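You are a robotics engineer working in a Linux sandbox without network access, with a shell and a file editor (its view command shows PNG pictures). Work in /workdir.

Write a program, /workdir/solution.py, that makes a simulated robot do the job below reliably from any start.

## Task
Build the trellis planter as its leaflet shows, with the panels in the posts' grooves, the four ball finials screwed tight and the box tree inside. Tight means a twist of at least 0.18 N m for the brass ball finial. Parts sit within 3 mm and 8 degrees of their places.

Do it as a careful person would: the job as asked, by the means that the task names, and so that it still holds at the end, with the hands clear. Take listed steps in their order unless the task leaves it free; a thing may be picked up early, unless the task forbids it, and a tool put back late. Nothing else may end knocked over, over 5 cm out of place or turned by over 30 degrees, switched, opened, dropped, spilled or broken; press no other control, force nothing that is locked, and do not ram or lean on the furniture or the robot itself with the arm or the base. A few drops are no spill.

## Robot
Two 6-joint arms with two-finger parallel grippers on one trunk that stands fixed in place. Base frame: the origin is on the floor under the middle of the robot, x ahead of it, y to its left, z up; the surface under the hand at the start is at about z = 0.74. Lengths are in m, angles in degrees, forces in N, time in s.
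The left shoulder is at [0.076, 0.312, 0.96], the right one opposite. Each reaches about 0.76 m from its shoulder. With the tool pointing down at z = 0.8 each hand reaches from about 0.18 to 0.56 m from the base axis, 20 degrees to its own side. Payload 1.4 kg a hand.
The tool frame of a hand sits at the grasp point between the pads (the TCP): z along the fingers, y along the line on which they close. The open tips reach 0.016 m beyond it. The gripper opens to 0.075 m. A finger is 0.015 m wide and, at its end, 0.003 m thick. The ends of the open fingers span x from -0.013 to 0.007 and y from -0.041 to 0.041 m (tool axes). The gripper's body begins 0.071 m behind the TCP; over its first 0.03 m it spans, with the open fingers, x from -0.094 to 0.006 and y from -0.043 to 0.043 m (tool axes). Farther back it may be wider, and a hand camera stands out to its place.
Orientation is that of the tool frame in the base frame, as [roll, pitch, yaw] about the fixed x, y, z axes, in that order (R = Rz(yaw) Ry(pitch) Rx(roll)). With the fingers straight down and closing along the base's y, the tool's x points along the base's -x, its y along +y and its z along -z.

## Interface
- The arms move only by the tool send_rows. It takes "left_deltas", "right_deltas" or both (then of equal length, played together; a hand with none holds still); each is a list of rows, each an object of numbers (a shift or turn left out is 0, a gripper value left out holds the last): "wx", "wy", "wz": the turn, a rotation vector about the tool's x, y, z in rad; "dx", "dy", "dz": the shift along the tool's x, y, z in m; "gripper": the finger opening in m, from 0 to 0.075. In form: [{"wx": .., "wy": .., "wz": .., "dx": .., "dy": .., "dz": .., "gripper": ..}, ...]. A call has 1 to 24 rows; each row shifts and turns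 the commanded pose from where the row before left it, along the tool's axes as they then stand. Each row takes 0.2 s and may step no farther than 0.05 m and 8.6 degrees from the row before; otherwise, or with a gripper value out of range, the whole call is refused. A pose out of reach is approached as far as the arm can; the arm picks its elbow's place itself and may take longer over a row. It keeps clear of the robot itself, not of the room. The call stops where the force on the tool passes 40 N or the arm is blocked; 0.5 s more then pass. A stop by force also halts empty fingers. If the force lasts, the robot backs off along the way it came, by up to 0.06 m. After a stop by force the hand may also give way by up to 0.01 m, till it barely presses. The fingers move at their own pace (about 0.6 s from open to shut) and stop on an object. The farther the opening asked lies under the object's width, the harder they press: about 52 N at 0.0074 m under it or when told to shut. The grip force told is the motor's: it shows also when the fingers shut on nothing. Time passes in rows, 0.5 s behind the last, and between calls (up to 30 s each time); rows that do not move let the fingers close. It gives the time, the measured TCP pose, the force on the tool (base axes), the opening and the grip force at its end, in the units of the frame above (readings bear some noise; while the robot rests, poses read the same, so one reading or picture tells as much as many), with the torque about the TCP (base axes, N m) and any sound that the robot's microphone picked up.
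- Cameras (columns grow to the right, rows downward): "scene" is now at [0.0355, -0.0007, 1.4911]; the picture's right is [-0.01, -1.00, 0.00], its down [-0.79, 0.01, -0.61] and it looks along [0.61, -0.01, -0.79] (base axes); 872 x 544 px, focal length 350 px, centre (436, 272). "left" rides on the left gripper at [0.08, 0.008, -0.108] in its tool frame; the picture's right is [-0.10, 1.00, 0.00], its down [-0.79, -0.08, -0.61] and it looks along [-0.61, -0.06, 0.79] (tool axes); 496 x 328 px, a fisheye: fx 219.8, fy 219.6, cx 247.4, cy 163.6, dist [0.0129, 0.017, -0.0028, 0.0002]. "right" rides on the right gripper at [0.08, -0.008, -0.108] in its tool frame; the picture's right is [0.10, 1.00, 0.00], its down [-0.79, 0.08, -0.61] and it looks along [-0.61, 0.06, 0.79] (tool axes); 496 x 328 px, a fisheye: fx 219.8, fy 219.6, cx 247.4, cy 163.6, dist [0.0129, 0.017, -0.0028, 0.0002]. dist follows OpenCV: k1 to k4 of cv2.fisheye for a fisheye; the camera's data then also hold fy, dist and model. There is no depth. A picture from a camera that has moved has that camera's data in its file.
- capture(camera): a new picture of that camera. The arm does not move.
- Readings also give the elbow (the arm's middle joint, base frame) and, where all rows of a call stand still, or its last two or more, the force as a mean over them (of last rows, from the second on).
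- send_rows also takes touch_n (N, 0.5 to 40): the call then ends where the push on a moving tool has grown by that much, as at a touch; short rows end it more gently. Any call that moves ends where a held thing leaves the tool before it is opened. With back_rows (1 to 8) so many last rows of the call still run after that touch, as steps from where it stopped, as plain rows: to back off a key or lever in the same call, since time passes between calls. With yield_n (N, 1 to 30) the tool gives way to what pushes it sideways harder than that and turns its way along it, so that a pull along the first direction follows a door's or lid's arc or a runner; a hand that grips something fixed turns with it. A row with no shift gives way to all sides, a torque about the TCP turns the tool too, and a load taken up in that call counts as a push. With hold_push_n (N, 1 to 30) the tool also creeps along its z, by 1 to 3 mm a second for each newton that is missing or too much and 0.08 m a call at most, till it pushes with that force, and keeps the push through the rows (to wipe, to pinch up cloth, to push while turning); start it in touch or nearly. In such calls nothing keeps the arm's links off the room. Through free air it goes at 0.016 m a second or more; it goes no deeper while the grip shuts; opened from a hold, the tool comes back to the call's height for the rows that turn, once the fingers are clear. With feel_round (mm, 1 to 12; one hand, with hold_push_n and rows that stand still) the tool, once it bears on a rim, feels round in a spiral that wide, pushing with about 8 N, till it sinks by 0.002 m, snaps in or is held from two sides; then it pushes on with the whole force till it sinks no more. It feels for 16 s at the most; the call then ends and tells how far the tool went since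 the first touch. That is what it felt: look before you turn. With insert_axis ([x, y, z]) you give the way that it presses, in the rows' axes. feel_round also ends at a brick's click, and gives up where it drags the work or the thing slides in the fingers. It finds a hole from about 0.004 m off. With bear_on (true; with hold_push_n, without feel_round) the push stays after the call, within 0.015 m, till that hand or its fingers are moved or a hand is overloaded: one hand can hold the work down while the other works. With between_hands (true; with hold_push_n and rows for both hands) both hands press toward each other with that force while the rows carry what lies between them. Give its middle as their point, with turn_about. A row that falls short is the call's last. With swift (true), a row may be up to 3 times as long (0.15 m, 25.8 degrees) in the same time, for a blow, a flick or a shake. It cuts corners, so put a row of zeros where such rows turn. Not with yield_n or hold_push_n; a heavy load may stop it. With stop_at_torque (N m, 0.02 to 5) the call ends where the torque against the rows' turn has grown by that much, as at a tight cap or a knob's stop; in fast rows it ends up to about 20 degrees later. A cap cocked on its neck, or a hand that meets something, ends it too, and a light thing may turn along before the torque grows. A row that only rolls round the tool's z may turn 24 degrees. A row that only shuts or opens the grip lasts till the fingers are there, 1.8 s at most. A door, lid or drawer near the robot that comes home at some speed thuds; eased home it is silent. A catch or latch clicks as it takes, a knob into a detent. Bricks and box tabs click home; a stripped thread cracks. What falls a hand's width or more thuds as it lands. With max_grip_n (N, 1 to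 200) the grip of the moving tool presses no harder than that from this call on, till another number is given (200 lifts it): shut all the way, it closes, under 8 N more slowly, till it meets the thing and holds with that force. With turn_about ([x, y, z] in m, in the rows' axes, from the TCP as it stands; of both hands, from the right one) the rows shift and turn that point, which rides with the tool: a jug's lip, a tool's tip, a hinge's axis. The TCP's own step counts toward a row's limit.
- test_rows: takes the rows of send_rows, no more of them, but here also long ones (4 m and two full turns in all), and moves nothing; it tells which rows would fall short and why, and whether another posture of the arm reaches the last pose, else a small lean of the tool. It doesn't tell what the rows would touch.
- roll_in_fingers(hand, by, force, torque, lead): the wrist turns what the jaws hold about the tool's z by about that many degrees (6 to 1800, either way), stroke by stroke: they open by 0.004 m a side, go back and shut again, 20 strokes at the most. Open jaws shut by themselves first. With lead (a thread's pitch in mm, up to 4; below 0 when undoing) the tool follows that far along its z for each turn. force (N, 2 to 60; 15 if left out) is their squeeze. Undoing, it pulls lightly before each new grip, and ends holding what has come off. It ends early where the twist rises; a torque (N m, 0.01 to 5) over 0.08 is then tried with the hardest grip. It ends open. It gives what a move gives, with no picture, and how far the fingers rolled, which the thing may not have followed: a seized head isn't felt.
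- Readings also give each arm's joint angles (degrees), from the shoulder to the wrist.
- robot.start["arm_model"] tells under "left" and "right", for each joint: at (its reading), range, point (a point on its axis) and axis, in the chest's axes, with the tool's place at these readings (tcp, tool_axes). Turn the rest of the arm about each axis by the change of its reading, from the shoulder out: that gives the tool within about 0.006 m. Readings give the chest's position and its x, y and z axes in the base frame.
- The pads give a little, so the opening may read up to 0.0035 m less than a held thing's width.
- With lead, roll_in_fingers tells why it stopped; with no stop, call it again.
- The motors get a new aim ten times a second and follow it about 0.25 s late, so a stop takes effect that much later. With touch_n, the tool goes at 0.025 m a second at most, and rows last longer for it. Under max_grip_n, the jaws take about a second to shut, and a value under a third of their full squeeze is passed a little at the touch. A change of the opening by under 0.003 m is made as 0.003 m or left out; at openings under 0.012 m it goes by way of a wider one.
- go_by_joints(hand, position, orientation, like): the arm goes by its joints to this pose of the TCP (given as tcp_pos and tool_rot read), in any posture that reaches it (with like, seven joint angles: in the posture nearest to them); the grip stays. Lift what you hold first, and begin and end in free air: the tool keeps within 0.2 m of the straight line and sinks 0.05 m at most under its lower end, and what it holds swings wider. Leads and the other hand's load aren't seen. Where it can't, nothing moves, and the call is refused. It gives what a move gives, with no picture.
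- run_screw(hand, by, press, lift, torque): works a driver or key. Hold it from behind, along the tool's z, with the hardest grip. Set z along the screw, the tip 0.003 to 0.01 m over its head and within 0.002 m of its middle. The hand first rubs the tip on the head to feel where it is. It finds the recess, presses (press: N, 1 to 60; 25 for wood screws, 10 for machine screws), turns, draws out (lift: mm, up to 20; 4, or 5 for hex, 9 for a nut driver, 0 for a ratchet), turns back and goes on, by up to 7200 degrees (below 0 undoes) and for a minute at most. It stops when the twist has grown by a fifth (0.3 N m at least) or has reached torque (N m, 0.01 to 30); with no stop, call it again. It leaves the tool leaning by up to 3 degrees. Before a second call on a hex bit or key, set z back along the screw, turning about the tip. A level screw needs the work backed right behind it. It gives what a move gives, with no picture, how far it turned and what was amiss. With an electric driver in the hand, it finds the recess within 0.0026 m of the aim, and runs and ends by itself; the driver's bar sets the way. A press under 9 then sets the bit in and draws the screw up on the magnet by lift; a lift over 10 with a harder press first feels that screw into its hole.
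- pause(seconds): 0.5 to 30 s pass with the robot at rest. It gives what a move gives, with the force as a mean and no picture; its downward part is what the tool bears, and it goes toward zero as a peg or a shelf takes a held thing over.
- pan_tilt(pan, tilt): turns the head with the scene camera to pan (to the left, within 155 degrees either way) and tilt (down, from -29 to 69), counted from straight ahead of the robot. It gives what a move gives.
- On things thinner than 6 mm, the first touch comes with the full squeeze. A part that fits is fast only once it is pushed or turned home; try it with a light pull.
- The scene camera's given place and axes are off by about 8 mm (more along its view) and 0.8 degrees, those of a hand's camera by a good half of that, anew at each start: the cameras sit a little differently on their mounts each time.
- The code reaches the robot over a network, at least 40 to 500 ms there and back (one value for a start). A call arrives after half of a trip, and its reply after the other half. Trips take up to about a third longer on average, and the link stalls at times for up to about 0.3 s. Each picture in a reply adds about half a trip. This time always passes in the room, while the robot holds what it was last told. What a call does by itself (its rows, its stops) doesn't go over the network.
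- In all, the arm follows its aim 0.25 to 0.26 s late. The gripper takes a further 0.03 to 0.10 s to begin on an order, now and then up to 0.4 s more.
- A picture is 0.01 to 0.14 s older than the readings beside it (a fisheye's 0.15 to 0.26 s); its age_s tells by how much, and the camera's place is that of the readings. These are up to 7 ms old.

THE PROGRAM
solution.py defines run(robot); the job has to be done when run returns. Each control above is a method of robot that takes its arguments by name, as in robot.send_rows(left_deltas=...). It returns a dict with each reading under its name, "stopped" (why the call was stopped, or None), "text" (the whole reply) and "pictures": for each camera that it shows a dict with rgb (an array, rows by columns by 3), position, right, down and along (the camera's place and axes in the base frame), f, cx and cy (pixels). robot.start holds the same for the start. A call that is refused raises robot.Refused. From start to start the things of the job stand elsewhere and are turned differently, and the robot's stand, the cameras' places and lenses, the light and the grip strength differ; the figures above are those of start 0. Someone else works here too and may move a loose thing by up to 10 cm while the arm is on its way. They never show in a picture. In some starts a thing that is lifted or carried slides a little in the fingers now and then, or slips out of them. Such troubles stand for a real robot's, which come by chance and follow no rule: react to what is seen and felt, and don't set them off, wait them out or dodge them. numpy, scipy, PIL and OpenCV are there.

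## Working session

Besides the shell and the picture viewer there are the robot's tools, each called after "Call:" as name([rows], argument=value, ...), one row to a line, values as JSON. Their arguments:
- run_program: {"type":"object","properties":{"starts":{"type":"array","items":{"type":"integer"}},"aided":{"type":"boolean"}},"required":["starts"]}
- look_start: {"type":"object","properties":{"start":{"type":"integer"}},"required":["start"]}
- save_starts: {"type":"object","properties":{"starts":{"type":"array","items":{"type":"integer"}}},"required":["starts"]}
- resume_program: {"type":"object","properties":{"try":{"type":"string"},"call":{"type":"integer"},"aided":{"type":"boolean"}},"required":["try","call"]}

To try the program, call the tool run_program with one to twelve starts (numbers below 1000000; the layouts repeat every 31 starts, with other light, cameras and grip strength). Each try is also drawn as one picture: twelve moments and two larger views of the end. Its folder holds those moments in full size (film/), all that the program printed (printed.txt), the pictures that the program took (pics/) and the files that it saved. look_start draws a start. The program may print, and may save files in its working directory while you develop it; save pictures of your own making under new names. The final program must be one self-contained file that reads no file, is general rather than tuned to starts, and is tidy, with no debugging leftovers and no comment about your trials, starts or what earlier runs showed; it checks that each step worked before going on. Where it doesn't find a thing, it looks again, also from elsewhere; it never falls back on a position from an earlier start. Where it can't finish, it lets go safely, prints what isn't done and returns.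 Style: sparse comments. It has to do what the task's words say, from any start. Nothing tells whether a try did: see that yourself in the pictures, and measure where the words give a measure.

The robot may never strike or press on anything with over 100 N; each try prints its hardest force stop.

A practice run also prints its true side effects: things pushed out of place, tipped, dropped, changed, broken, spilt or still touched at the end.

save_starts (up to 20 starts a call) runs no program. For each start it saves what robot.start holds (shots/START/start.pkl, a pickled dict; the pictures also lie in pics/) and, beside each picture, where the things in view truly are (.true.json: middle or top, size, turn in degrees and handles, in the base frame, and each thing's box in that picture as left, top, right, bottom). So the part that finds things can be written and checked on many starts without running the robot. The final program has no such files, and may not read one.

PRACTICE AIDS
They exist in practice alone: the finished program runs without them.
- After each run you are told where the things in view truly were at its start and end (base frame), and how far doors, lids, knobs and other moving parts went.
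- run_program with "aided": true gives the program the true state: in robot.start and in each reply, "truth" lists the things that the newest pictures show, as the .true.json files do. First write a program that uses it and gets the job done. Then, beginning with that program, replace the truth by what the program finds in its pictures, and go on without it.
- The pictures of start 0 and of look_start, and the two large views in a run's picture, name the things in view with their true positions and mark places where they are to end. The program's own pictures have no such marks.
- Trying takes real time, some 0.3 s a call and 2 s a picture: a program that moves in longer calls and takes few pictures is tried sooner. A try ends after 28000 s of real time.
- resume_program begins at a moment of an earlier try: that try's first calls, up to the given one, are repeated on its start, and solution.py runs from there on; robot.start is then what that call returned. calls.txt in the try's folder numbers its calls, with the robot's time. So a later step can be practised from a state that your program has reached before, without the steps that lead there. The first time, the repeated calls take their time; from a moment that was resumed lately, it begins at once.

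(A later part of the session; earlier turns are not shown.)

Call:
run_program(starts=[44,45,46,47,48,49,50,51,52,53,54,55], aided=true)

```text
start 44: the program ran to its end; ended at 1991 s after 617 calls; force stops 0; side effects: none; picture: runs/026_start44/film.png
truly, at the start (base frame, m): slate base middle [0.566, -0.032, 0.807], turned -114.0 degrees; grooved corner post middle [0.482, 0.177, 0.791], turned -67.0 degrees; trellis panel middle [0.431, 0.296, 0.792], turned -67.0 degrees; grooved corner post middle [0.536, 0.2, 0.791], turned 23.0 degrees; trellis panel middle [0.485, 0.319, 0.792], turned -67.0 degrees; grooved corner post middle [0.589, 0.222, 0.791], turned 113.0 degrees; trellis panel middle [0.538, 0.342, 0.792], turned -67.0 degrees; grooved corner post middle [0.642, 0.245, 0.791], turned -157.0 degrees; trellis panel middle [0.591, 0.365, 0.792], turned -67.0 degrees; square top rim middle [0.522, -0.228, 0.762], turned -94.0 degrees; potted box tree middle [0.661, -0.292, 0.838], turned -94.0 degrees; brass ball finial middle [0.414, -0.387, 0.756], turned -106.0 degrees; brass ball finial middle [0.589, -0.377, 0.756], turned -93.0 degrees; brass ball finial middle [0.534, -0.359, 0.756], turned -106.0 degrees; brass ball finial middle [0.51, -0.417, 0.756], turned -115.0 degrees; glass drip pan middle [0.483, 0.505, 0.75], turned -90.0 degrees
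truly, at the end (base frame, m): slate base middle [0.337, 0.027, 0.807], turned -86.0 degrees; grooved corner post middle [0.389, 0.087, 0.809], turned -176.0 degrees; trellis panel middle [0.333, 0.084, 0.808], turned 5.0 degrees; grooved corner post middle [0.277, 0.079, 0.809], turned -87.0 degrees; trellis panel middle [0.281, 0.023, 0.808], turned -86.0 degrees; grooved corner post middle [0.285, -0.033, 0.809], turned 3.0 degrees; trellis panel middle [0.393, 0.031, 0.808], turned -86.0 degrees; grooved corner post middle [0.397, -0.024, 0.809], turned 94.0 degrees; trellis panel middle [0.342, -0.029, 0.808], turned 4.0 degrees; square top rim middle [0.337, 0.029, 0.857], turned -86.0 degrees; potted box tree middle [0.661, -0.292, 0.838], turned -94.0 degrees; brass ball finial middle [0.285, -0.033, 0.878], turned -74.0 degrees; brass ball finial middle [0.388, 0.088, 0.884], turned -59.0 degrees; brass ball finial middle [0.277, 0.079, 0.884], turned -38.0 degrees; brass ball finial middle [0.397, -0.024, 0.878], turned -89.0 degrees; rim rest middle [0.522, -0.228, 0.748], turned -94.0 degrees
", line 1737, in _follow2
    r=_follow(self,path,**k)
  File "solution.py", line 889, in follow
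    raise Trouble('the arm was stopped on its way')
<run_path>.Trouble: the arm was stopped on its way

reached screw 2 troubles ['screw 2: the arm was stopped on its way', 'screw 2: the arm was stopped on its way', 'screw 2: the arm was stopped on its way'] cpu 160

start 45: the program ran to its end; ended at 982 s after 450 calls; force stops 0; side effects: none; picture: runs/026_start45/film.png
truly, at the start (base frame, m): slate base middle [0.537, -0.002, 0.807], turned -107.0 degrees; grooved corner post middle [0.425, 0.201, 0.791], turned -94.0 degrees; trellis panel middle [0.434, 0.331, 0.792], turned -94.0 degrees; grooved corner post middle [0.483, 0.197, 0.791], turned -4.0 degrees; trellis panel middle [0.492, 0.326, 0.792], turned -94.0 degrees; grooved corner post middle [0.541, 0.193, 0.791], turned 86.0 degrees; trellis panel middle [0.55, 0.322, 0.792], turned -94.0 degrees; grooved corner post middle [0.599, 0.188, 0.791], turned 176.0 degrees; trellis panel middle [0.608, 0.318, 0.792], turned -94.0 degrees; square top rim middle [0.515, -0.203, 0.762], turned -88.0 degrees; potted box tree middle [0.676, -0.191, 0.838], turned -80.0 degrees; brass ball finial middle [0.327, -0.205, 0.756], turned -58.0 degrees; brass ball finial middle [0.384, -0.269, 0.756], turned -109.0 degrees; brass ball finial middle [0.544, -0.342, 0.756], turned -69.0 degrees; brass ball finial middle [0.603, -0.413, 0.756], turned -53.0 degrees; rim rest middle [0.515, -0.203, 0.748], turned -88.0 degrees
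truly, at the end (base frame, m): slate base middle [0.342, 0.022, 0.807], turned -93.0 degrees; grooved corner post middle [0.401, 0.075, 0.809], turned 175.0 degrees; trellis panel middle [0.345, 0.078, 0.808], turned -3.0 degrees; grooved corner post middle [0.289, 0.082, 0.809], turned -94.0 degrees; trellis panel middle [0.398, 0.019, 0.808], turned -93.0 degrees; grooved corner post middle [0.283, -0.03, 0.809], turned -3.0 degrees; grooved corner post middle [0.394, -0.037, 0.809], turned 86.0 degrees; trellis panel middle [0.286, 0.025, 0.808], turned -93.0 degrees; square top rim middle [0.342, 0.022, 0.857], turned -94.0 degrees; potted box tree middle [0.676, -0.191, 0.838], turned -80.0 degrees; brass ball finial middle [0.283, -0.03, 0.884], turned -25.0 degrees; brass ball finial middle [0.394, -0.037, 0.884], turned -74.0 degrees; brass ball finial middle [0.401, 0.075, 0.884], turned -15.0 degrees; brass ball finial middle [0.603, -0.413, 0.756], turned -53.0 degrees; rim rest middle [0.515, -0.203, 0.748], turned -88.0 degrees; glass drip pan middle [0.433, 0.555, 0.75], turned -90.0 degrees
", line 1737, in _follow2
    r=_follow(self,path,**k)
  File "solution.py", line 889, in follow
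    raise Trouble('the arm was stopped on its way')
<run_path>.Trouble: the arm was stopped on its way

reached finial 4 troubles ['finial 4: the arm was stopped on its way', 'finial 4: the arm was stopped on its way'] cpu 111

start 46: the program ran to its end; ended at 2391 s after 670 calls; force stops 0; side effects: none; picture: runs/026_start46/film.png
truly, at the start (base frame, m): slate base middle [0.555, 0.016, 0.807], turned -123.0 degrees; grooved corner post middle [0.3, 0.291, 0.791], turned -100.0 degrees; trellis panel middle [0.323, 0.419, 0.792], turned -100.0 degrees; grooved corner post middle [0.358, 0.281, 0.791], turned -10.0 degrees; trellis panel middle [0.38, 0.409, 0.792], turned -100.0 degrees; grooved corner post middle [0.415, 0.27, 0.791], turned 80.0 degrees; trellis panel middle [0.437, 0.398, 0.792], turned -100.0 degrees; grooved corner post middle [0.472, 0.26, 0.791], turned 170.0 degrees; trellis panel middle [0.495, 0.388, 0.792], turned -100.0 degrees; square top rim middle [0.478, -0.19, 0.762], turned -87.0 degrees; potted box tree middle [0.645, -0.223, 0.838], turned -67.0 degrees; brass ball finial middle [0.365, -0.279, 0.756], turned -85.0 degrees; brass ball finial middle [0.299, -0.308, 0.756], turned -111.0 degrees; brass ball finial middle [0.533, -0.332, 0.756], turned -59.0 degrees; brass ball finial middle [0.371, -0.356, 0.756], turned -112.0 degrees; panel rack middle [0.399, 0.349, 0.753], turned -100.0 degrees
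truly, at the end (base frame, m): slate base middle [0.328, 0.024, 0.807], turned -89.0 degrees; grooved corner post middle [0.386, -0.031, 0.809], turned 90.0 degrees; trellis panel middle [0.33, -0.031, 0.808], turned -179.0 degrees; grooved corner post middle [0.271, 0.079, 0.809], turned -89.0 degrees; trellis panel middle [0.327, 0.08, 0.808], turned -179.0 degrees; grooved corner post middle [0.384, 0.081, 0.809], turned -179.0 degrees; trellis panel middle [0.272, 0.023, 0.808], turned 91.0 degrees; grooved corner post middle [0.273, -0.033, 0.809], turned 1.0 degrees; trellis panel middle [0.385, 0.026, 0.808], turned 91.0 degrees; square top rim middle [0.328, 0.025, 0.857], turned -89.0 degrees; potted box tree middle [0.329, 0.024, 0.864], turned -22.0 degrees; brass ball finial middle [0.383, 0.081, 0.878], turned -79.0 degrees; brass ball finial middle [0.273, -0.033, 0.878], turned -158.0 degrees; brass ball finial middle [0.271, 0.079, 0.878], turned -21.0 degrees; brass ball finial middle [0.385, -0.031, 0.878], turned -87.0 degrees; panel rack middle [0.399, 0.349, 0.753], turned -100.0 degrees
reached park troubles None cpu 170

start 47: the program ran to its end; ended at 2437 s after 650 calls; force stops 0; side effects: none; picture: runs/026_start47/film.png
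truly, at the start (base frame, m): slate base middle [0.534, 0.027, 0.807], turned -66.0 degrees; grooved corner post middle [0.323, 0.283, 0.791], turned -109.0 degrees; trellis panel middle [0.366, 0.405, 0.792], turned -109.0 degrees; grooved corner post middle [0.378, 0.264, 0.791], turned -19.0 degrees; trellis panel middle [0.421, 0.386, 0.792], turned -109.0 degrees; grooved corner post middle [0.433, 0.244, 0.791], turned 71.0 degrees; trellis panel middle [0.476, 0.367, 0.792], turned -109.0 degrees; grooved corner post middle [0.488, 0.225, 0.791], turned 161.0 degrees; trellis panel middle [0.531, 0.348, 0.792], turned -109.0 degrees; square top rim middle [0.446, -0.186, 0.762], turned -105.0 degrees; potted box tree middle [0.613, -0.259, 0.838], turned -81.0 degrees; brass ball finial middle [0.306, -0.258, 0.756], turned -51.0 degrees; brass ball finial middle [0.295, -0.335, 0.756], turned -56.0 degrees; brass ball finial middle [0.477, -0.315, 0.756], turned -70.0 degrees; brass ball finial middle [0.601, -0.407, 0.756], turned -74.0 degrees; rim rest middle [0.446, -0.186, 0.748], turned -105.0 degrees
truly, at the end (base frame, m): slate base middle [0.324, 0.031, 0.807], turned -89.0 degrees; grooved corner post middle [0.379, 0.087, 0.809], turned 180.0 degrees; trellis panel middle [0.323, 0.086, 0.808], turned -180.0 degrees; grooved corner post middle [0.267, 0.086, 0.809], turned -89.0 degrees; trellis panel middle [0.267, 0.03, 0.808], turned 91.0 degrees; grooved corner post middle [0.268, -0.026, 0.809], turned 0.0 degrees; trellis panel middle [0.324, -0.025, 0.808], turned -180.0 degrees; grooved corner post middle [0.38, -0.025, 0.809], turned 93.0 degrees; trellis panel middle [0.379, 0.031, 0.808], turned 91.0 degrees; square top rim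 middle [0.323, 0.03, 0.857], turned -90.0 degrees; potted box tree middle [0.324, 0.029, 0.864], turned -34.0 degrees; brass ball finial middle [0.267, 0.086, 0.878], turned -51.0 degrees; brass ball finial middle [0.268, -0.026, 0.878], turned -17.0 degrees; brass ball finial middle [0.38, -0.025, 0.878], turned -52.0 degrees; brass ball finial middle [0.379, 0.087, 0.878], turned -49.0 degrees; glass drip pan middle [0.433, 0.555, 0.75], turned -90.0 degrees
reached park troubles ['base: the base is not where it was'] cpu 164

start 48: the program ran to its end; ended at 2885 s after 693 calls; force stops 0; side effects: none; picture: runs/026_start48/film.png
truly, at the start (base frame, m): slate base middle [0.566, 0.026, 0.807], turned -56.0 degrees; grooved corner post middle [0.298, 0.314, 0.791], turned -111.0 degrees; trellis panel middle [0.344, 0.436, 0.792], turned -111.0 degrees; grooved corner post middle [0.352, 0.294, 0.791], turned -21.0 degrees; trellis panel middle [0.398, 0.415, 0.792], turned -111.0 degrees; grooved corner post middle [0.406, 0.273, 0.791], turned 69.0 degrees; trellis panel middle [0.452, 0.395, 0.792], turned -111.0 degrees; grooved corner post middle [0.46, 0.253, 0.791], turned 159.0 degrees; trellis panel middle [0.507, 0.374, 0.792], turned -111.0 degrees; square top rim middle [0.352, -0.131, 0.762], turned -108.0 degrees; potted box tree middle [0.619, -0.19, 0.838], turned -111.0 degrees; brass ball finial middle [0.43, -0.266, 0.756], turned -83.0 degrees; brass ball finial middle [0.288, -0.312, 0.756], turned -102.0 degrees; brass ball finial middle [0.527, -0.323, 0.756], turned -119.0 degrees; brass ball finial middle [0.577, -0.385, 0.756], turned -88.0 degrees; rim rest middle [0.352, -0.131, 0.748], turned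 -108.0 degrees
truly, at the end (base frame, m): slate base middle [0.326, 0.062, 0.807], turned -81.0 degrees; grooved corner post middle [0.373, 0.126, 0.809], turned -172.0 degrees; trellis panel middle [0.317, 0.118, 0.808], turned -171.0 degrees; grooved corner post middle [0.262, 0.109, 0.809], turned -81.0 degrees; trellis panel middle [0.335, 0.006, 0.808], turned -171.0 degrees; grooved corner post middle [0.279, -0.002, 0.809], turned 10.0 degrees; trellis panel middle [0.27, 0.052, 0.808], turned 99.0 degrees; grooved corner post middle [0.39, 0.015, 0.809], turned 99.0 degrees; trellis panel middle [0.381, 0.07, 0.808], turned 99.0 degrees; square top rim middle [0.325, 0.062, 0.857], turned -81.0 degrees; potted box tree middle [0.327, 0.062, 0.864], turned -67.0 degrees; brass ball finial middle [0.373, 0.126, 0.878], turned -57.0 degrees; brass ball finial middle [0.28, -0.002, 0.878], turned -39.0 degrees; brass ball finial middle [0.39, 0.015, 0.878], turned -97.0 degrees; brass ball finial middle [0.262, 0.108, 0.878], turned -43.0 degrees; panel rack middle [0.406, 0.354, 0.753], turned -111.0 degrees
reached park troubles ['rim: the fingers do not get round the rim', 'finial 1: a pose is out of reach'] cpu 179

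start 49: the program ran to its end; ended at 1392 s after 546 calls; force stops 0; side effects: none; picture: runs/026_start49/film.png
truly, at the start (base frame, m): slate base middle [0.554, 0.041, 0.807], turned -128.0 degrees; grooved corner post middle [0.353, 0.303, 0.791], turned -101.0 degrees; trellis panel middle [0.377, 0.43, 0.792], turned -101.0 degrees; grooved corner post middle [0.409, 0.292, 0.791], turned -11.0 degrees; trellis panel middle [0.434, 0.419, 0.792], turned -101.0 degrees; grooved corner post middle [0.466, 0.281, 0.791], turned 79.0 degrees; trellis panel middle [0.491, 0.408, 0.792], turned -101.0 degrees; grooved corner post middle [0.523, 0.269, 0.791], turned 169.0 degrees; trellis panel middle [0.548, 0.397, 0.792], turned -101.0 degrees; square top rim middle [0.479, -0.176, 0.762], turned -91.0 degrees; potted box tree middle [0.615, -0.215, 0.838], turned -76.0 degrees; brass ball finial middle [0.411, -0.302, 0.756], turned -103.0 degrees; brass ball finial middle [0.338, -0.271, 0.756], turned -79.0 degrees; brass ball finial middle [0.54, -0.282, 0.756], turned -93.0 degrees; brass ball finial middle [0.441, -0.351, 0.756], turned -123.0 degrees; rim rest middle [0.479, -0.176, 0.748], turned -91.0 degrees
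truly, at the end (base frame, m): slate base middle [0.333, 0.023, 0.807], turned -89.0 degrees; grooved corner post middle [0.388, 0.08, 0.809], turned -179.0 degrees; trellis panel middle [0.277, 0.022, 0.808], turned 91.0 degrees; grooved corner post middle [0.276, 0.079, 0.809], turned -89.0 degrees; trellis panel middle [0.333, 0.079, 0.808], turned -179.0 degrees; grooved corner post middle [0.39, -0.032, 0.809], turned 90.0 degrees; trellis panel middle [0.334, -0.033, 0.808], turned -179.0 degrees; grooved corner post middle [0.278, -0.033, 0.809], turned 2.0 degrees; trellis panel middle [0.389, 0.025, 0.808], turned 91.0 degrees; square top rim middle [0.333, 0.022, 0.857], turned -89.0 degrees; potted box tree middle [0.615, -0.215, 0.838], turned -76.0 degrees; brass ball finial middle [0.39, -0.032, 0.884], turned -37.0 degrees; brass ball finial middle [0.389, 0.08, 0.884], turned -34.0 degrees; brass ball finial middle [0.277, 0.079, 0.884], turned -84.0 degrees; brass ball finial middle [0.278, -0.033, 0.878], turned -103.0 degrees; rim rest middle [0.479, -0.176, 0.748], turned -91.0 degrees
^^^^^^^^^^^^^^^^^^^^^^^^^^^^^^^^^^^^^^^^^^^^^
  File "solution.py", line 1155, in track
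    raise Trouble(f'the {bodies[0].kind} is not where it was')
<run_path>.Trouble: the base is not where it was

reached screw 1 troubles ['screw 1: the base is not where it was', 'screw 1: the base is not where it was', 'screw 1: the base is not where it was'] cpu 157

start 50: the program ran to its end; ended at 799 s after 389 calls; force stops 0; side effects: tp ball0 is still touched; picture: runs/026_start50/film.png
truly, at the start (base frame, m): slate base middle [0.51, -0.007, 0.807], turned -92.0 degrees; grooved corner post middle [0.379, 0.192, 0.791], turned -83.0 degrees; trellis panel middle [0.364, 0.321, 0.792], turned -83.0 degrees; grooved corner post middle [0.437, 0.199, 0.791], turned 7.0 degrees; trellis panel middle [0.422, 0.328, 0.792], turned -83.0 degrees; grooved corner post middle [0.494, 0.205, 0.791], turned 97.0 degrees; trellis panel middle [0.48, 0.335, 0.792], turned -83.0 degrees; grooved corner post middle [0.552, 0.212, 0.791], turned -173.0 degrees; trellis panel middle [0.537, 0.341, 0.792], turned -83.0 degrees; square top rim middle [0.424, -0.192, 0.762], turned -97.0 degrees; potted box tree middle [0.616, -0.243, 0.838], turned -77.0 degrees; brass ball finial middle [0.291, -0.273, 0.756], turned -100.0 degrees; brass ball finial middle [0.522, -0.369, 0.756], turned -76.0 degrees; brass ball finial middle [0.399, -0.337, 0.756], turned -57.0 degrees; brass ball finial middle [0.517, -0.308, 0.756], turned -94.0 degrees; panel rack middle [0.457, 0.277, 0.753], turned -83.0 degrees
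truly, at the end (base frame, m): slate base middle [0.327, 0.014, 0.807], turned -96.0 degrees; grooved corner post middle [0.277, 0.076, 0.809], turned -96.0 degrees; trellis panel middle [0.333, 0.07, 0.808], turned -6.0 degrees; grooved corner post middle [0.265, -0.036, 0.809], turned -6.0 degrees; trellis panel middle [0.271, 0.019, 0.808], turned -96.0 degrees; grooved corner post middle [0.377, -0.047, 0.809], turned 83.0 degrees; trellis panel middle [0.321, -0.041, 0.808], turned -6.0 degrees; grooved corner post middle [0.389, 0.064, 0.809], turned 174.0 degrees; trellis panel middle [0.383, 0.007, 0.808], turned -96.0 degrees; square top rim middle [0.326, 0.014, 0.857], turned -96.0 degrees; potted box tree middle [0.616, -0.243, 0.838], turned -77.0 degrees; brass ball finial middle [0.266, -0.036, 0.884], turned -54.0 degrees; brass ball finial middle [0.399, -0.337, 0.756], turned -57.0 degrees; brass ball finial middle [0.517, -0.308, 0.756], turned -94.0 degrees; rim rest middle [0.424, -0.192, 0.748], turned -97.0 degrees; glass drip pan middle [0.433, 0.555, 0.75], turned -90.0 degrees
~^^^^^^^^^^^^^^^^^^^^^^^^^^^^^^^^^^^^^^^^^^
  File "solution.py", line 1155, in track
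    raise Trouble(f'the {bodies[0].kind} is not where it was')
<run_path>.Trouble: the finial is not where it was

reached finial 1 troubles ['finial 1: the finial is not where it was'] cpu 100

start 51: the program ran to its end; ended at 86 s after 47 calls; force stops 0; side effects: none; picture: runs/026_start51/film.png
truly, at the start (base frame, m): slate base middle [0.563, 0.014, 0.807], turned -123.0 degrees; grooved corner post middle [0.397, 0.21, 0.791], turned -62.0 degrees; trellis panel middle [0.336, 0.325, 0.792], turned -62.0 degrees; grooved corner post middle [0.448, 0.238, 0.791], turned 28.0 degrees; trellis panel middle [0.387, 0.352, 0.792], turned -62.0 degrees; grooved corner post middle [0.499, 0.265, 0.791], turned 118.0 degrees; trellis panel middle [0.438, 0.38, 0.792], turned -62.0 degrees; grooved corner post middle [0.55, 0.293, 0.791], turned -152.0 degrees; trellis panel middle [0.489, 0.407, 0.792], turned -62.0 degrees; square top rim middle [0.453, -0.183, 0.762], turned -90.0 degrees; potted box tree middle [0.613, -0.191, 0.838], turned -91.0 degrees; brass ball finial middle [0.373, -0.294, 0.756], turned -124.0 degrees; brass ball finial middle [0.443, -0.419, 0.756], turned -62.0 degrees; brass ball finial middle [0.424, -0.309, 0.756], turned -59.0 degrees; brass ball finial middle [0.52, -0.329, 0.756], turned -95.0 degrees; panel rack middle [0.438, 0.318, 0.753], turned -62.0 degrees
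truly, at the end (base frame, m): slate base middle [0.563, 0.014, 0.807], turned -123.0 degrees; grooved corner post middle [0.397, 0.21, 0.791], turned -62.0 degrees; trellis panel middle [0.336, 0.325, 0.792], turned -62.0 degrees; grooved corner post middle [0.448, 0.238, 0.791], turned 28.0 degrees; grooved corner post middle [0.499, 0.265, 0.791], turned 118.0 degrees; grooved corner post middle [0.55, 0.293, 0.791], turned -152.0 degrees; square top rim middle [0.453, -0.183, 0.762], turned -90.0 degrees; potted box tree middle [0.613, -0.191, 0.838], turned -91.0 degrees; brass ball finial middle [0.373, -0.294, 0.756], turned -124.0 degrees; brass ball finial middle [0.443, -0.419, 0.756], turned -62.0 degrees; brass ball finial middle [0.424, -0.309, 0.756], turned -59.0 degrees; brass ball finial middle [0.52, -0.329, 0.756], turned -95.0 degrees; planter leaflet middle [0.813, 0.023, 0.873], turned -98.0 degrees; panel rack middle [0.438, 0.318, 0.753], turned -62.0 degrees; rim rest middle [0.453, -0.183, 0.748], turned -90.0 degrees
^^^^^^^^^^^^^^^^^^^^^^^^^^^^^^^^^^^^^^^^^^^^^
  File "solution.py", line 1155, in track
    raise Trouble(f'the {bodies[0].kind} is not where it was')
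<run_path>.Trouble: the base is not where it was

reached base troubles ['base: the base is not where it was', 'base: the base is not where it was', 'base: the base is not where it was'] cpu 24

start 52: the program ran to its end; ended at 2016 s after 613 calls; force stops 0; side effects: none; picture: runs/026_start52/film.png
truly, at the start (base frame, m): slate base middle [0.564, 0.009, 0.807], turned -93.0 degrees; grooved corner post middle [0.328, 0.225, 0.791], turned -74.0 degrees; trellis panel middle [0.291, 0.349, 0.792], turned -74.0 degrees; grooved corner post middle [0.384, 0.241, 0.791], turned 16.0 degrees; trellis panel middle [0.347, 0.366, 0.792], turned -74.0 degrees; grooved corner post middle [0.439, 0.258, 0.791], turned 106.0 degrees; trellis panel middle [0.402, 0.382, 0.792], turned -74.0 degrees; grooved corner post middle [0.495, 0.274, 0.791], turned -164.0 degrees; trellis panel middle [0.458, 0.399, 0.792], turned -74.0 degrees; square top rim middle [0.447, -0.19, 0.762], turned -89.0 degrees; potted box tree middle [0.622, -0.255, 0.838], turned -72.0 degrees; brass ball finial middle [0.304, -0.258, 0.756], turned -124.0 degrees; brass ball finial middle [0.355, -0.328, 0.756], turned -64.0 degrees; brass ball finial middle [0.511, -0.315, 0.756], turned -111.0 degrees; brass ball finial middle [0.429, -0.315, 0.756], turned -124.0 degrees; rim rest middle [0.447, -0.19, 0.748], turned -89.0 degrees
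truly, at the end (base frame, m): slate base middle [0.327, 0.014, 0.807], turned -99.0 degrees; grooved corner post middle [0.28, 0.078, 0.809], turned -99.0 degrees; trellis panel middle [0.336, 0.07, 0.808], turned -9.0 degrees; grooved corner post middle [0.263, -0.033, 0.809], turned -10.0 degrees; trellis panel middle [0.382, 0.005, 0.808], turned -98.0 degrees; grooved corner post middle [0.374, -0.05, 0.809], turned 81.0 degrees; trellis panel middle [0.318, -0.041, 0.808], turned -9.0 degrees; grooved corner post middle [0.391, 0.061, 0.809], turned 170.0 degrees; trellis panel middle [0.272, 0.022, 0.808], turned -98.0 degrees; square top rim middle [0.327, 0.013, 0.857], turned -99.0 degrees; potted box tree middle [0.326, 0.013, 0.864], turned -28.0 degrees; brass ball finial middle [0.263, -0.033, 0.878], turned -108.0 degrees; brass ball finial middle [0.391, 0.061, 0.878], turned -42.0 degrees; brass ball finial middle [0.28, 0.078, 0.878], turned -102.0 degrees; brass ball finial middle [0.374, -0.05, 0.878], turned -106.0 degrees; panel rack middle [0.39, 0.321, 0.753], turned -74.0 degrees
reached park troubles None cpu 158

start 53: the program ran to its end; ended at 2599 s after 674 calls; force stops 0; side effects: none; picture: runs/026_start53/film.png
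truly, at the start (base frame, m): slate base middle [0.522, -0.011, 0.807], turned -81.0 degrees; grooved corner post middle [0.372, 0.204, 0.791], turned -84.0 degrees; trellis panel middle [0.358, 0.334, 0.792], turned -84.0 degrees; grooved corner post middle [0.429, 0.21, 0.791], turned 6.0 degrees; trellis panel middle [0.416, 0.34, 0.792], turned -84.0 degrees; grooved corner post middle [0.487, 0.216, 0.791], turned 96.0 degrees; trellis panel middle [0.474, 0.345, 0.792], turned -84.0 degrees; grooved corner post middle [0.545, 0.222, 0.791], turned -174.0 degrees; trellis panel middle [0.532, 0.351, 0.792], turned -84.0 degrees; square top rim middle [0.388, -0.201, 0.762], turned -85.0 degrees; potted box tree middle [0.608, -0.181, 0.838], turned -91.0 degrees; brass ball finial middle [0.532, -0.24, 0.756], turned -66.0 degrees; brass ball finial middle [0.525, -0.354, 0.756], turned -105.0 degrees; brass ball finial middle [0.591, -0.354, 0.756], turned -79.0 degrees; brass ball finial middle [0.587, -0.417, 0.756], turned -121.0 degrees; glass drip pan middle [0.433, 0.555, 0.75], turned -90.0 degrees
truly, at the end (base frame, m): slate base middle [0.333, 0.03, 0.807], turned -81.0 degrees; grooved corner post middle [0.269, 0.077, 0.809], turned -81.0 degrees; trellis panel middle [0.342, -0.024, 0.808], turned 9.0 degrees; grooved corner post middle [0.287, -0.034, 0.809], turned 10.0 degrees; trellis panel middle [0.387, 0.039, 0.808], turned -81.0 degrees; grooved corner post middle [0.379, 0.094, 0.809], turned -172.0 degrees; trellis panel middle [0.278, 0.022, 0.808], turned -81.0 degrees; grooved corner post middle [0.397, -0.016, 0.809], turned 100.0 degrees; trellis panel middle [0.324, 0.086, 0.808], turned 9.0 degrees; square top rim middle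 [0.332, 0.031, 0.857], turned -81.0 degrees; potted box tree middle [0.334, 0.031, 0.864], turned -52.0 degrees; brass ball finial middle [0.379, 0.094, 0.878], turned -70.0 degrees; brass ball finial middle [0.287, -0.034, 0.878], turned -71.0 degrees; brass ball finial middle [0.397, -0.016, 0.878], turned -46.0 degrees; brass ball finial middle [0.269, 0.076, 0.878], turned -70.0 degrees; glass drip pan middle [0.433, 0.555, 0.75], turned -90.0 degrees
reached park troubles ['finial 4: the finial is not where it was'] cpu 174

start 54: the program ran to its end; ended at 609 s after 316 calls; force stops 0; side effects: none; picture: runs/026_start54/film.png
truly, at the start (base frame, m): slate base middle [0.545, 0.013, 0.807], turned -103.0 degrees; grooved corner post middle [0.337, 0.297, 0.791], turned -111.0 degrees; trellis panel middle [0.384, 0.418, 0.792], turned -111.0 degrees; grooved corner post middle [0.391, 0.276, 0.791], turned -21.0 degrees; trellis panel middle [0.438, 0.397, 0.792], turned -111.0 degrees; grooved corner post middle [0.445, 0.255, 0.791], turned 69.0 degrees; trellis panel middle [0.492, 0.377, 0.792], turned -111.0 degrees; grooved corner post middle [0.5, 0.234, 0.791], turned 159.0 degrees; trellis panel middle [0.546, 0.356, 0.792], turned -111.0 degrees; square top rim middle [0.463, -0.181, 0.762], turned -81.0 degrees; potted box tree middle [0.631, -0.236, 0.838], turned -95.0 degrees; brass ball finial middle [0.4, -0.302, 0.756], turned -75.0 degrees; brass ball finial middle [0.533, -0.349, 0.756], turned -74.0 degrees; brass ball finial middle [0.486, -0.308, 0.756], turned -82.0 degrees; brass ball finial middle [0.394, -0.361, 0.756], turned -122.0 degrees; rim rest middle [0.463, -0.181, 0.748], turned -81.0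 degrees
truly, at the end (base frame, m): slate base middle [0.332, 0.024, 0.807], turned -87.0 degrees; grooved corner post middle [0.385, 0.083, 0.809], turned -177.0 degrees; trellis panel middle [0.329, 0.08, 0.808], turned -177.0 degrees; grooved corner post middle [0.273, 0.077, 0.809], turned -87.0 degrees; trellis panel middle [0.275, 0.021, 0.808], turned 93.0 degrees; grooved corner post middle [0.279, -0.035, 0.809], turned 6.0 degrees; trellis panel middle [0.322, 0.149, 0.743], turned 96.0 degrees; grooved corner post middle [0.391, -0.029, 0.809], turned 94.0 degrees; trellis panel middle [0.546, 0.356, 0.792], turned -111.0 degrees; square top rim middle [0.463, -0.181, 0.762], turned -81.0 degrees; potted box tree middle [0.631, -0.236, 0.838], turned -95.0 degrees; brass ball finial middle [0.4, -0.302, 0.756], turned -75.0 degrees; brass ball finial middle [0.533, -0.349, 0.756], turned -74.0 degrees; brass ball finial middle [0.486, -0.308, 0.756], turned -82.0 degrees; brass ball finial middle [0.394, -0.361, 0.756], turned -122.0 degrees; panel rack middle [0.445, 0.336, 0.753], turned -111.0 degrees
", line 1737, in _follow2
    r=_follow(self,path,**k)
  File "solution.py", line 889, in follow
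    raise Trouble('the arm was stopped on its way')
<run_path>.Trouble: the arm was stopped on its way

reached panel 3 troubles ['panel 3: the arm was stopped on its way'] cpu 73

start 55: the program ran to its end; ended at 1204 s after 524 calls; force stops 0; side effects: none; picture: runs/026_start55/film.png
truly, at the start (base frame, m): slate base middle [0.563, 0.009, 0.807], turned -90.0 degrees; grooved corner post middle [0.319, 0.273, 0.791], turned -104.0 degrees; trellis panel middle [0.351, 0.399, 0.792], turned -104.0 degrees; grooved corner post middle [0.375, 0.259, 0.791], turned -14.0 degrees; trellis panel middle [0.407, 0.385, 0.792], turned -104.0 degrees; grooved corner post middle [0.431, 0.244, 0.791], turned 76.0 degrees; trellis panel middle [0.463, 0.371, 0.792], turned -104.0 degrees; grooved corner post middle [0.488, 0.23, 0.791], turned 166.0 degrees; trellis panel middle [0.519, 0.356, 0.792], turned -104.0 degrees; square top rim middle [0.415, -0.187, 0.762], turned -107.0 degrees; potted box tree middle [0.643, -0.238, 0.838], turned -93.0 degrees; brass ball finial middle [0.521, -0.363, 0.756], turned -106.0 degrees; brass ball finial middle [0.375, -0.349, 0.756], turned -108.0 degrees; brass ball finial middle [0.548, -0.289, 0.756], turned -80.0 degrees; brass ball finial middle [0.428, -0.311, 0.756], turned -52.0 degrees; rim rest middle [0.415, -0.187, 0.748], turned -107.0 degrees
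truly, at the end (base frame, m): slate base middle [0.332, 0.021, 0.807], turned -88.0 degrees; grooved corner post middle [0.389, -0.032, 0.809], turned 91.0 degrees; trellis panel middle [0.33, 0.077, 0.808], turned -178.0 degrees; grooved corner post middle [0.274, 0.076, 0.809], turned -88.0 degrees; trellis panel middle [0.276, 0.021, 0.808], turned 92.0 degrees; grooved corner post middle [0.386, 0.08, 0.809], turned -178.0 degrees; trellis panel middle [0.388, 0.024, 0.808], turned 92.0 degrees; grooved corner post middle [0.277, -0.036, 0.809], turned 2.0 degrees; trellis panel middle [0.334, -0.035, 0.808], turned -178.0 degrees; square top rim middle [0.332, 0.022, 0.857], turned -89.0 degrees; potted box tree middle [0.643, -0.238, 0.838], turned -93.0 degrees; brass ball finial middle [0.386, 0.079, 0.884], turned -50.0 degrees; brass ball finial middle [0.277, -0.036, 0.884], turned -49.0 degrees; brass ball finial middle [0.518, -0.22, 0.752], turned 13.0 degrees; brass ball finial middle [0.274, 0.076, 0.884], turned 10.0 degrees; rim rest middle [0.415, -0.187, 0.748], turned -107.0 degrees
", line 1737, in _follow2
    r=_follow(self,path,**k)
  File "solution.py", line 889, in follow
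    raise Trouble('the arm was stopped on its way')
<run_path>.Trouble: the arm was stopped on its way

reached finial 4 troubles ['finial 4: the arm was stopped on its way'] cpu 156
```

```bash
cd /workdir; ls; wc -l src/*.py; ls runs | tail -30; nproc
```

```text
dev
kin.py
old
pics
runs
shots
solution.py
src
start0
tools.py
v
  159 src/a_geometry.py
  263 src/b_shapes.py
  344 src/c_estimate.py
  204 src/d_arm.py
   53 src/e_survey.py
  335 src/f_job.py
  294 src/g_build.py
 1652 total
009_start0
009_start7
023_start0
023_start17
023_start29
023_start3
023_start9
024_start32
024_start33
024_start35
024_start36
024_start37
024_start38
024_start39
024_start41
024_start42
024_start43
025_start41
026_start44
026_start45
026_start46
026_start47
026_start48
026_start49
026_start50
026_start51
026_start52
026_start53
026_start54
026_start55
2
```

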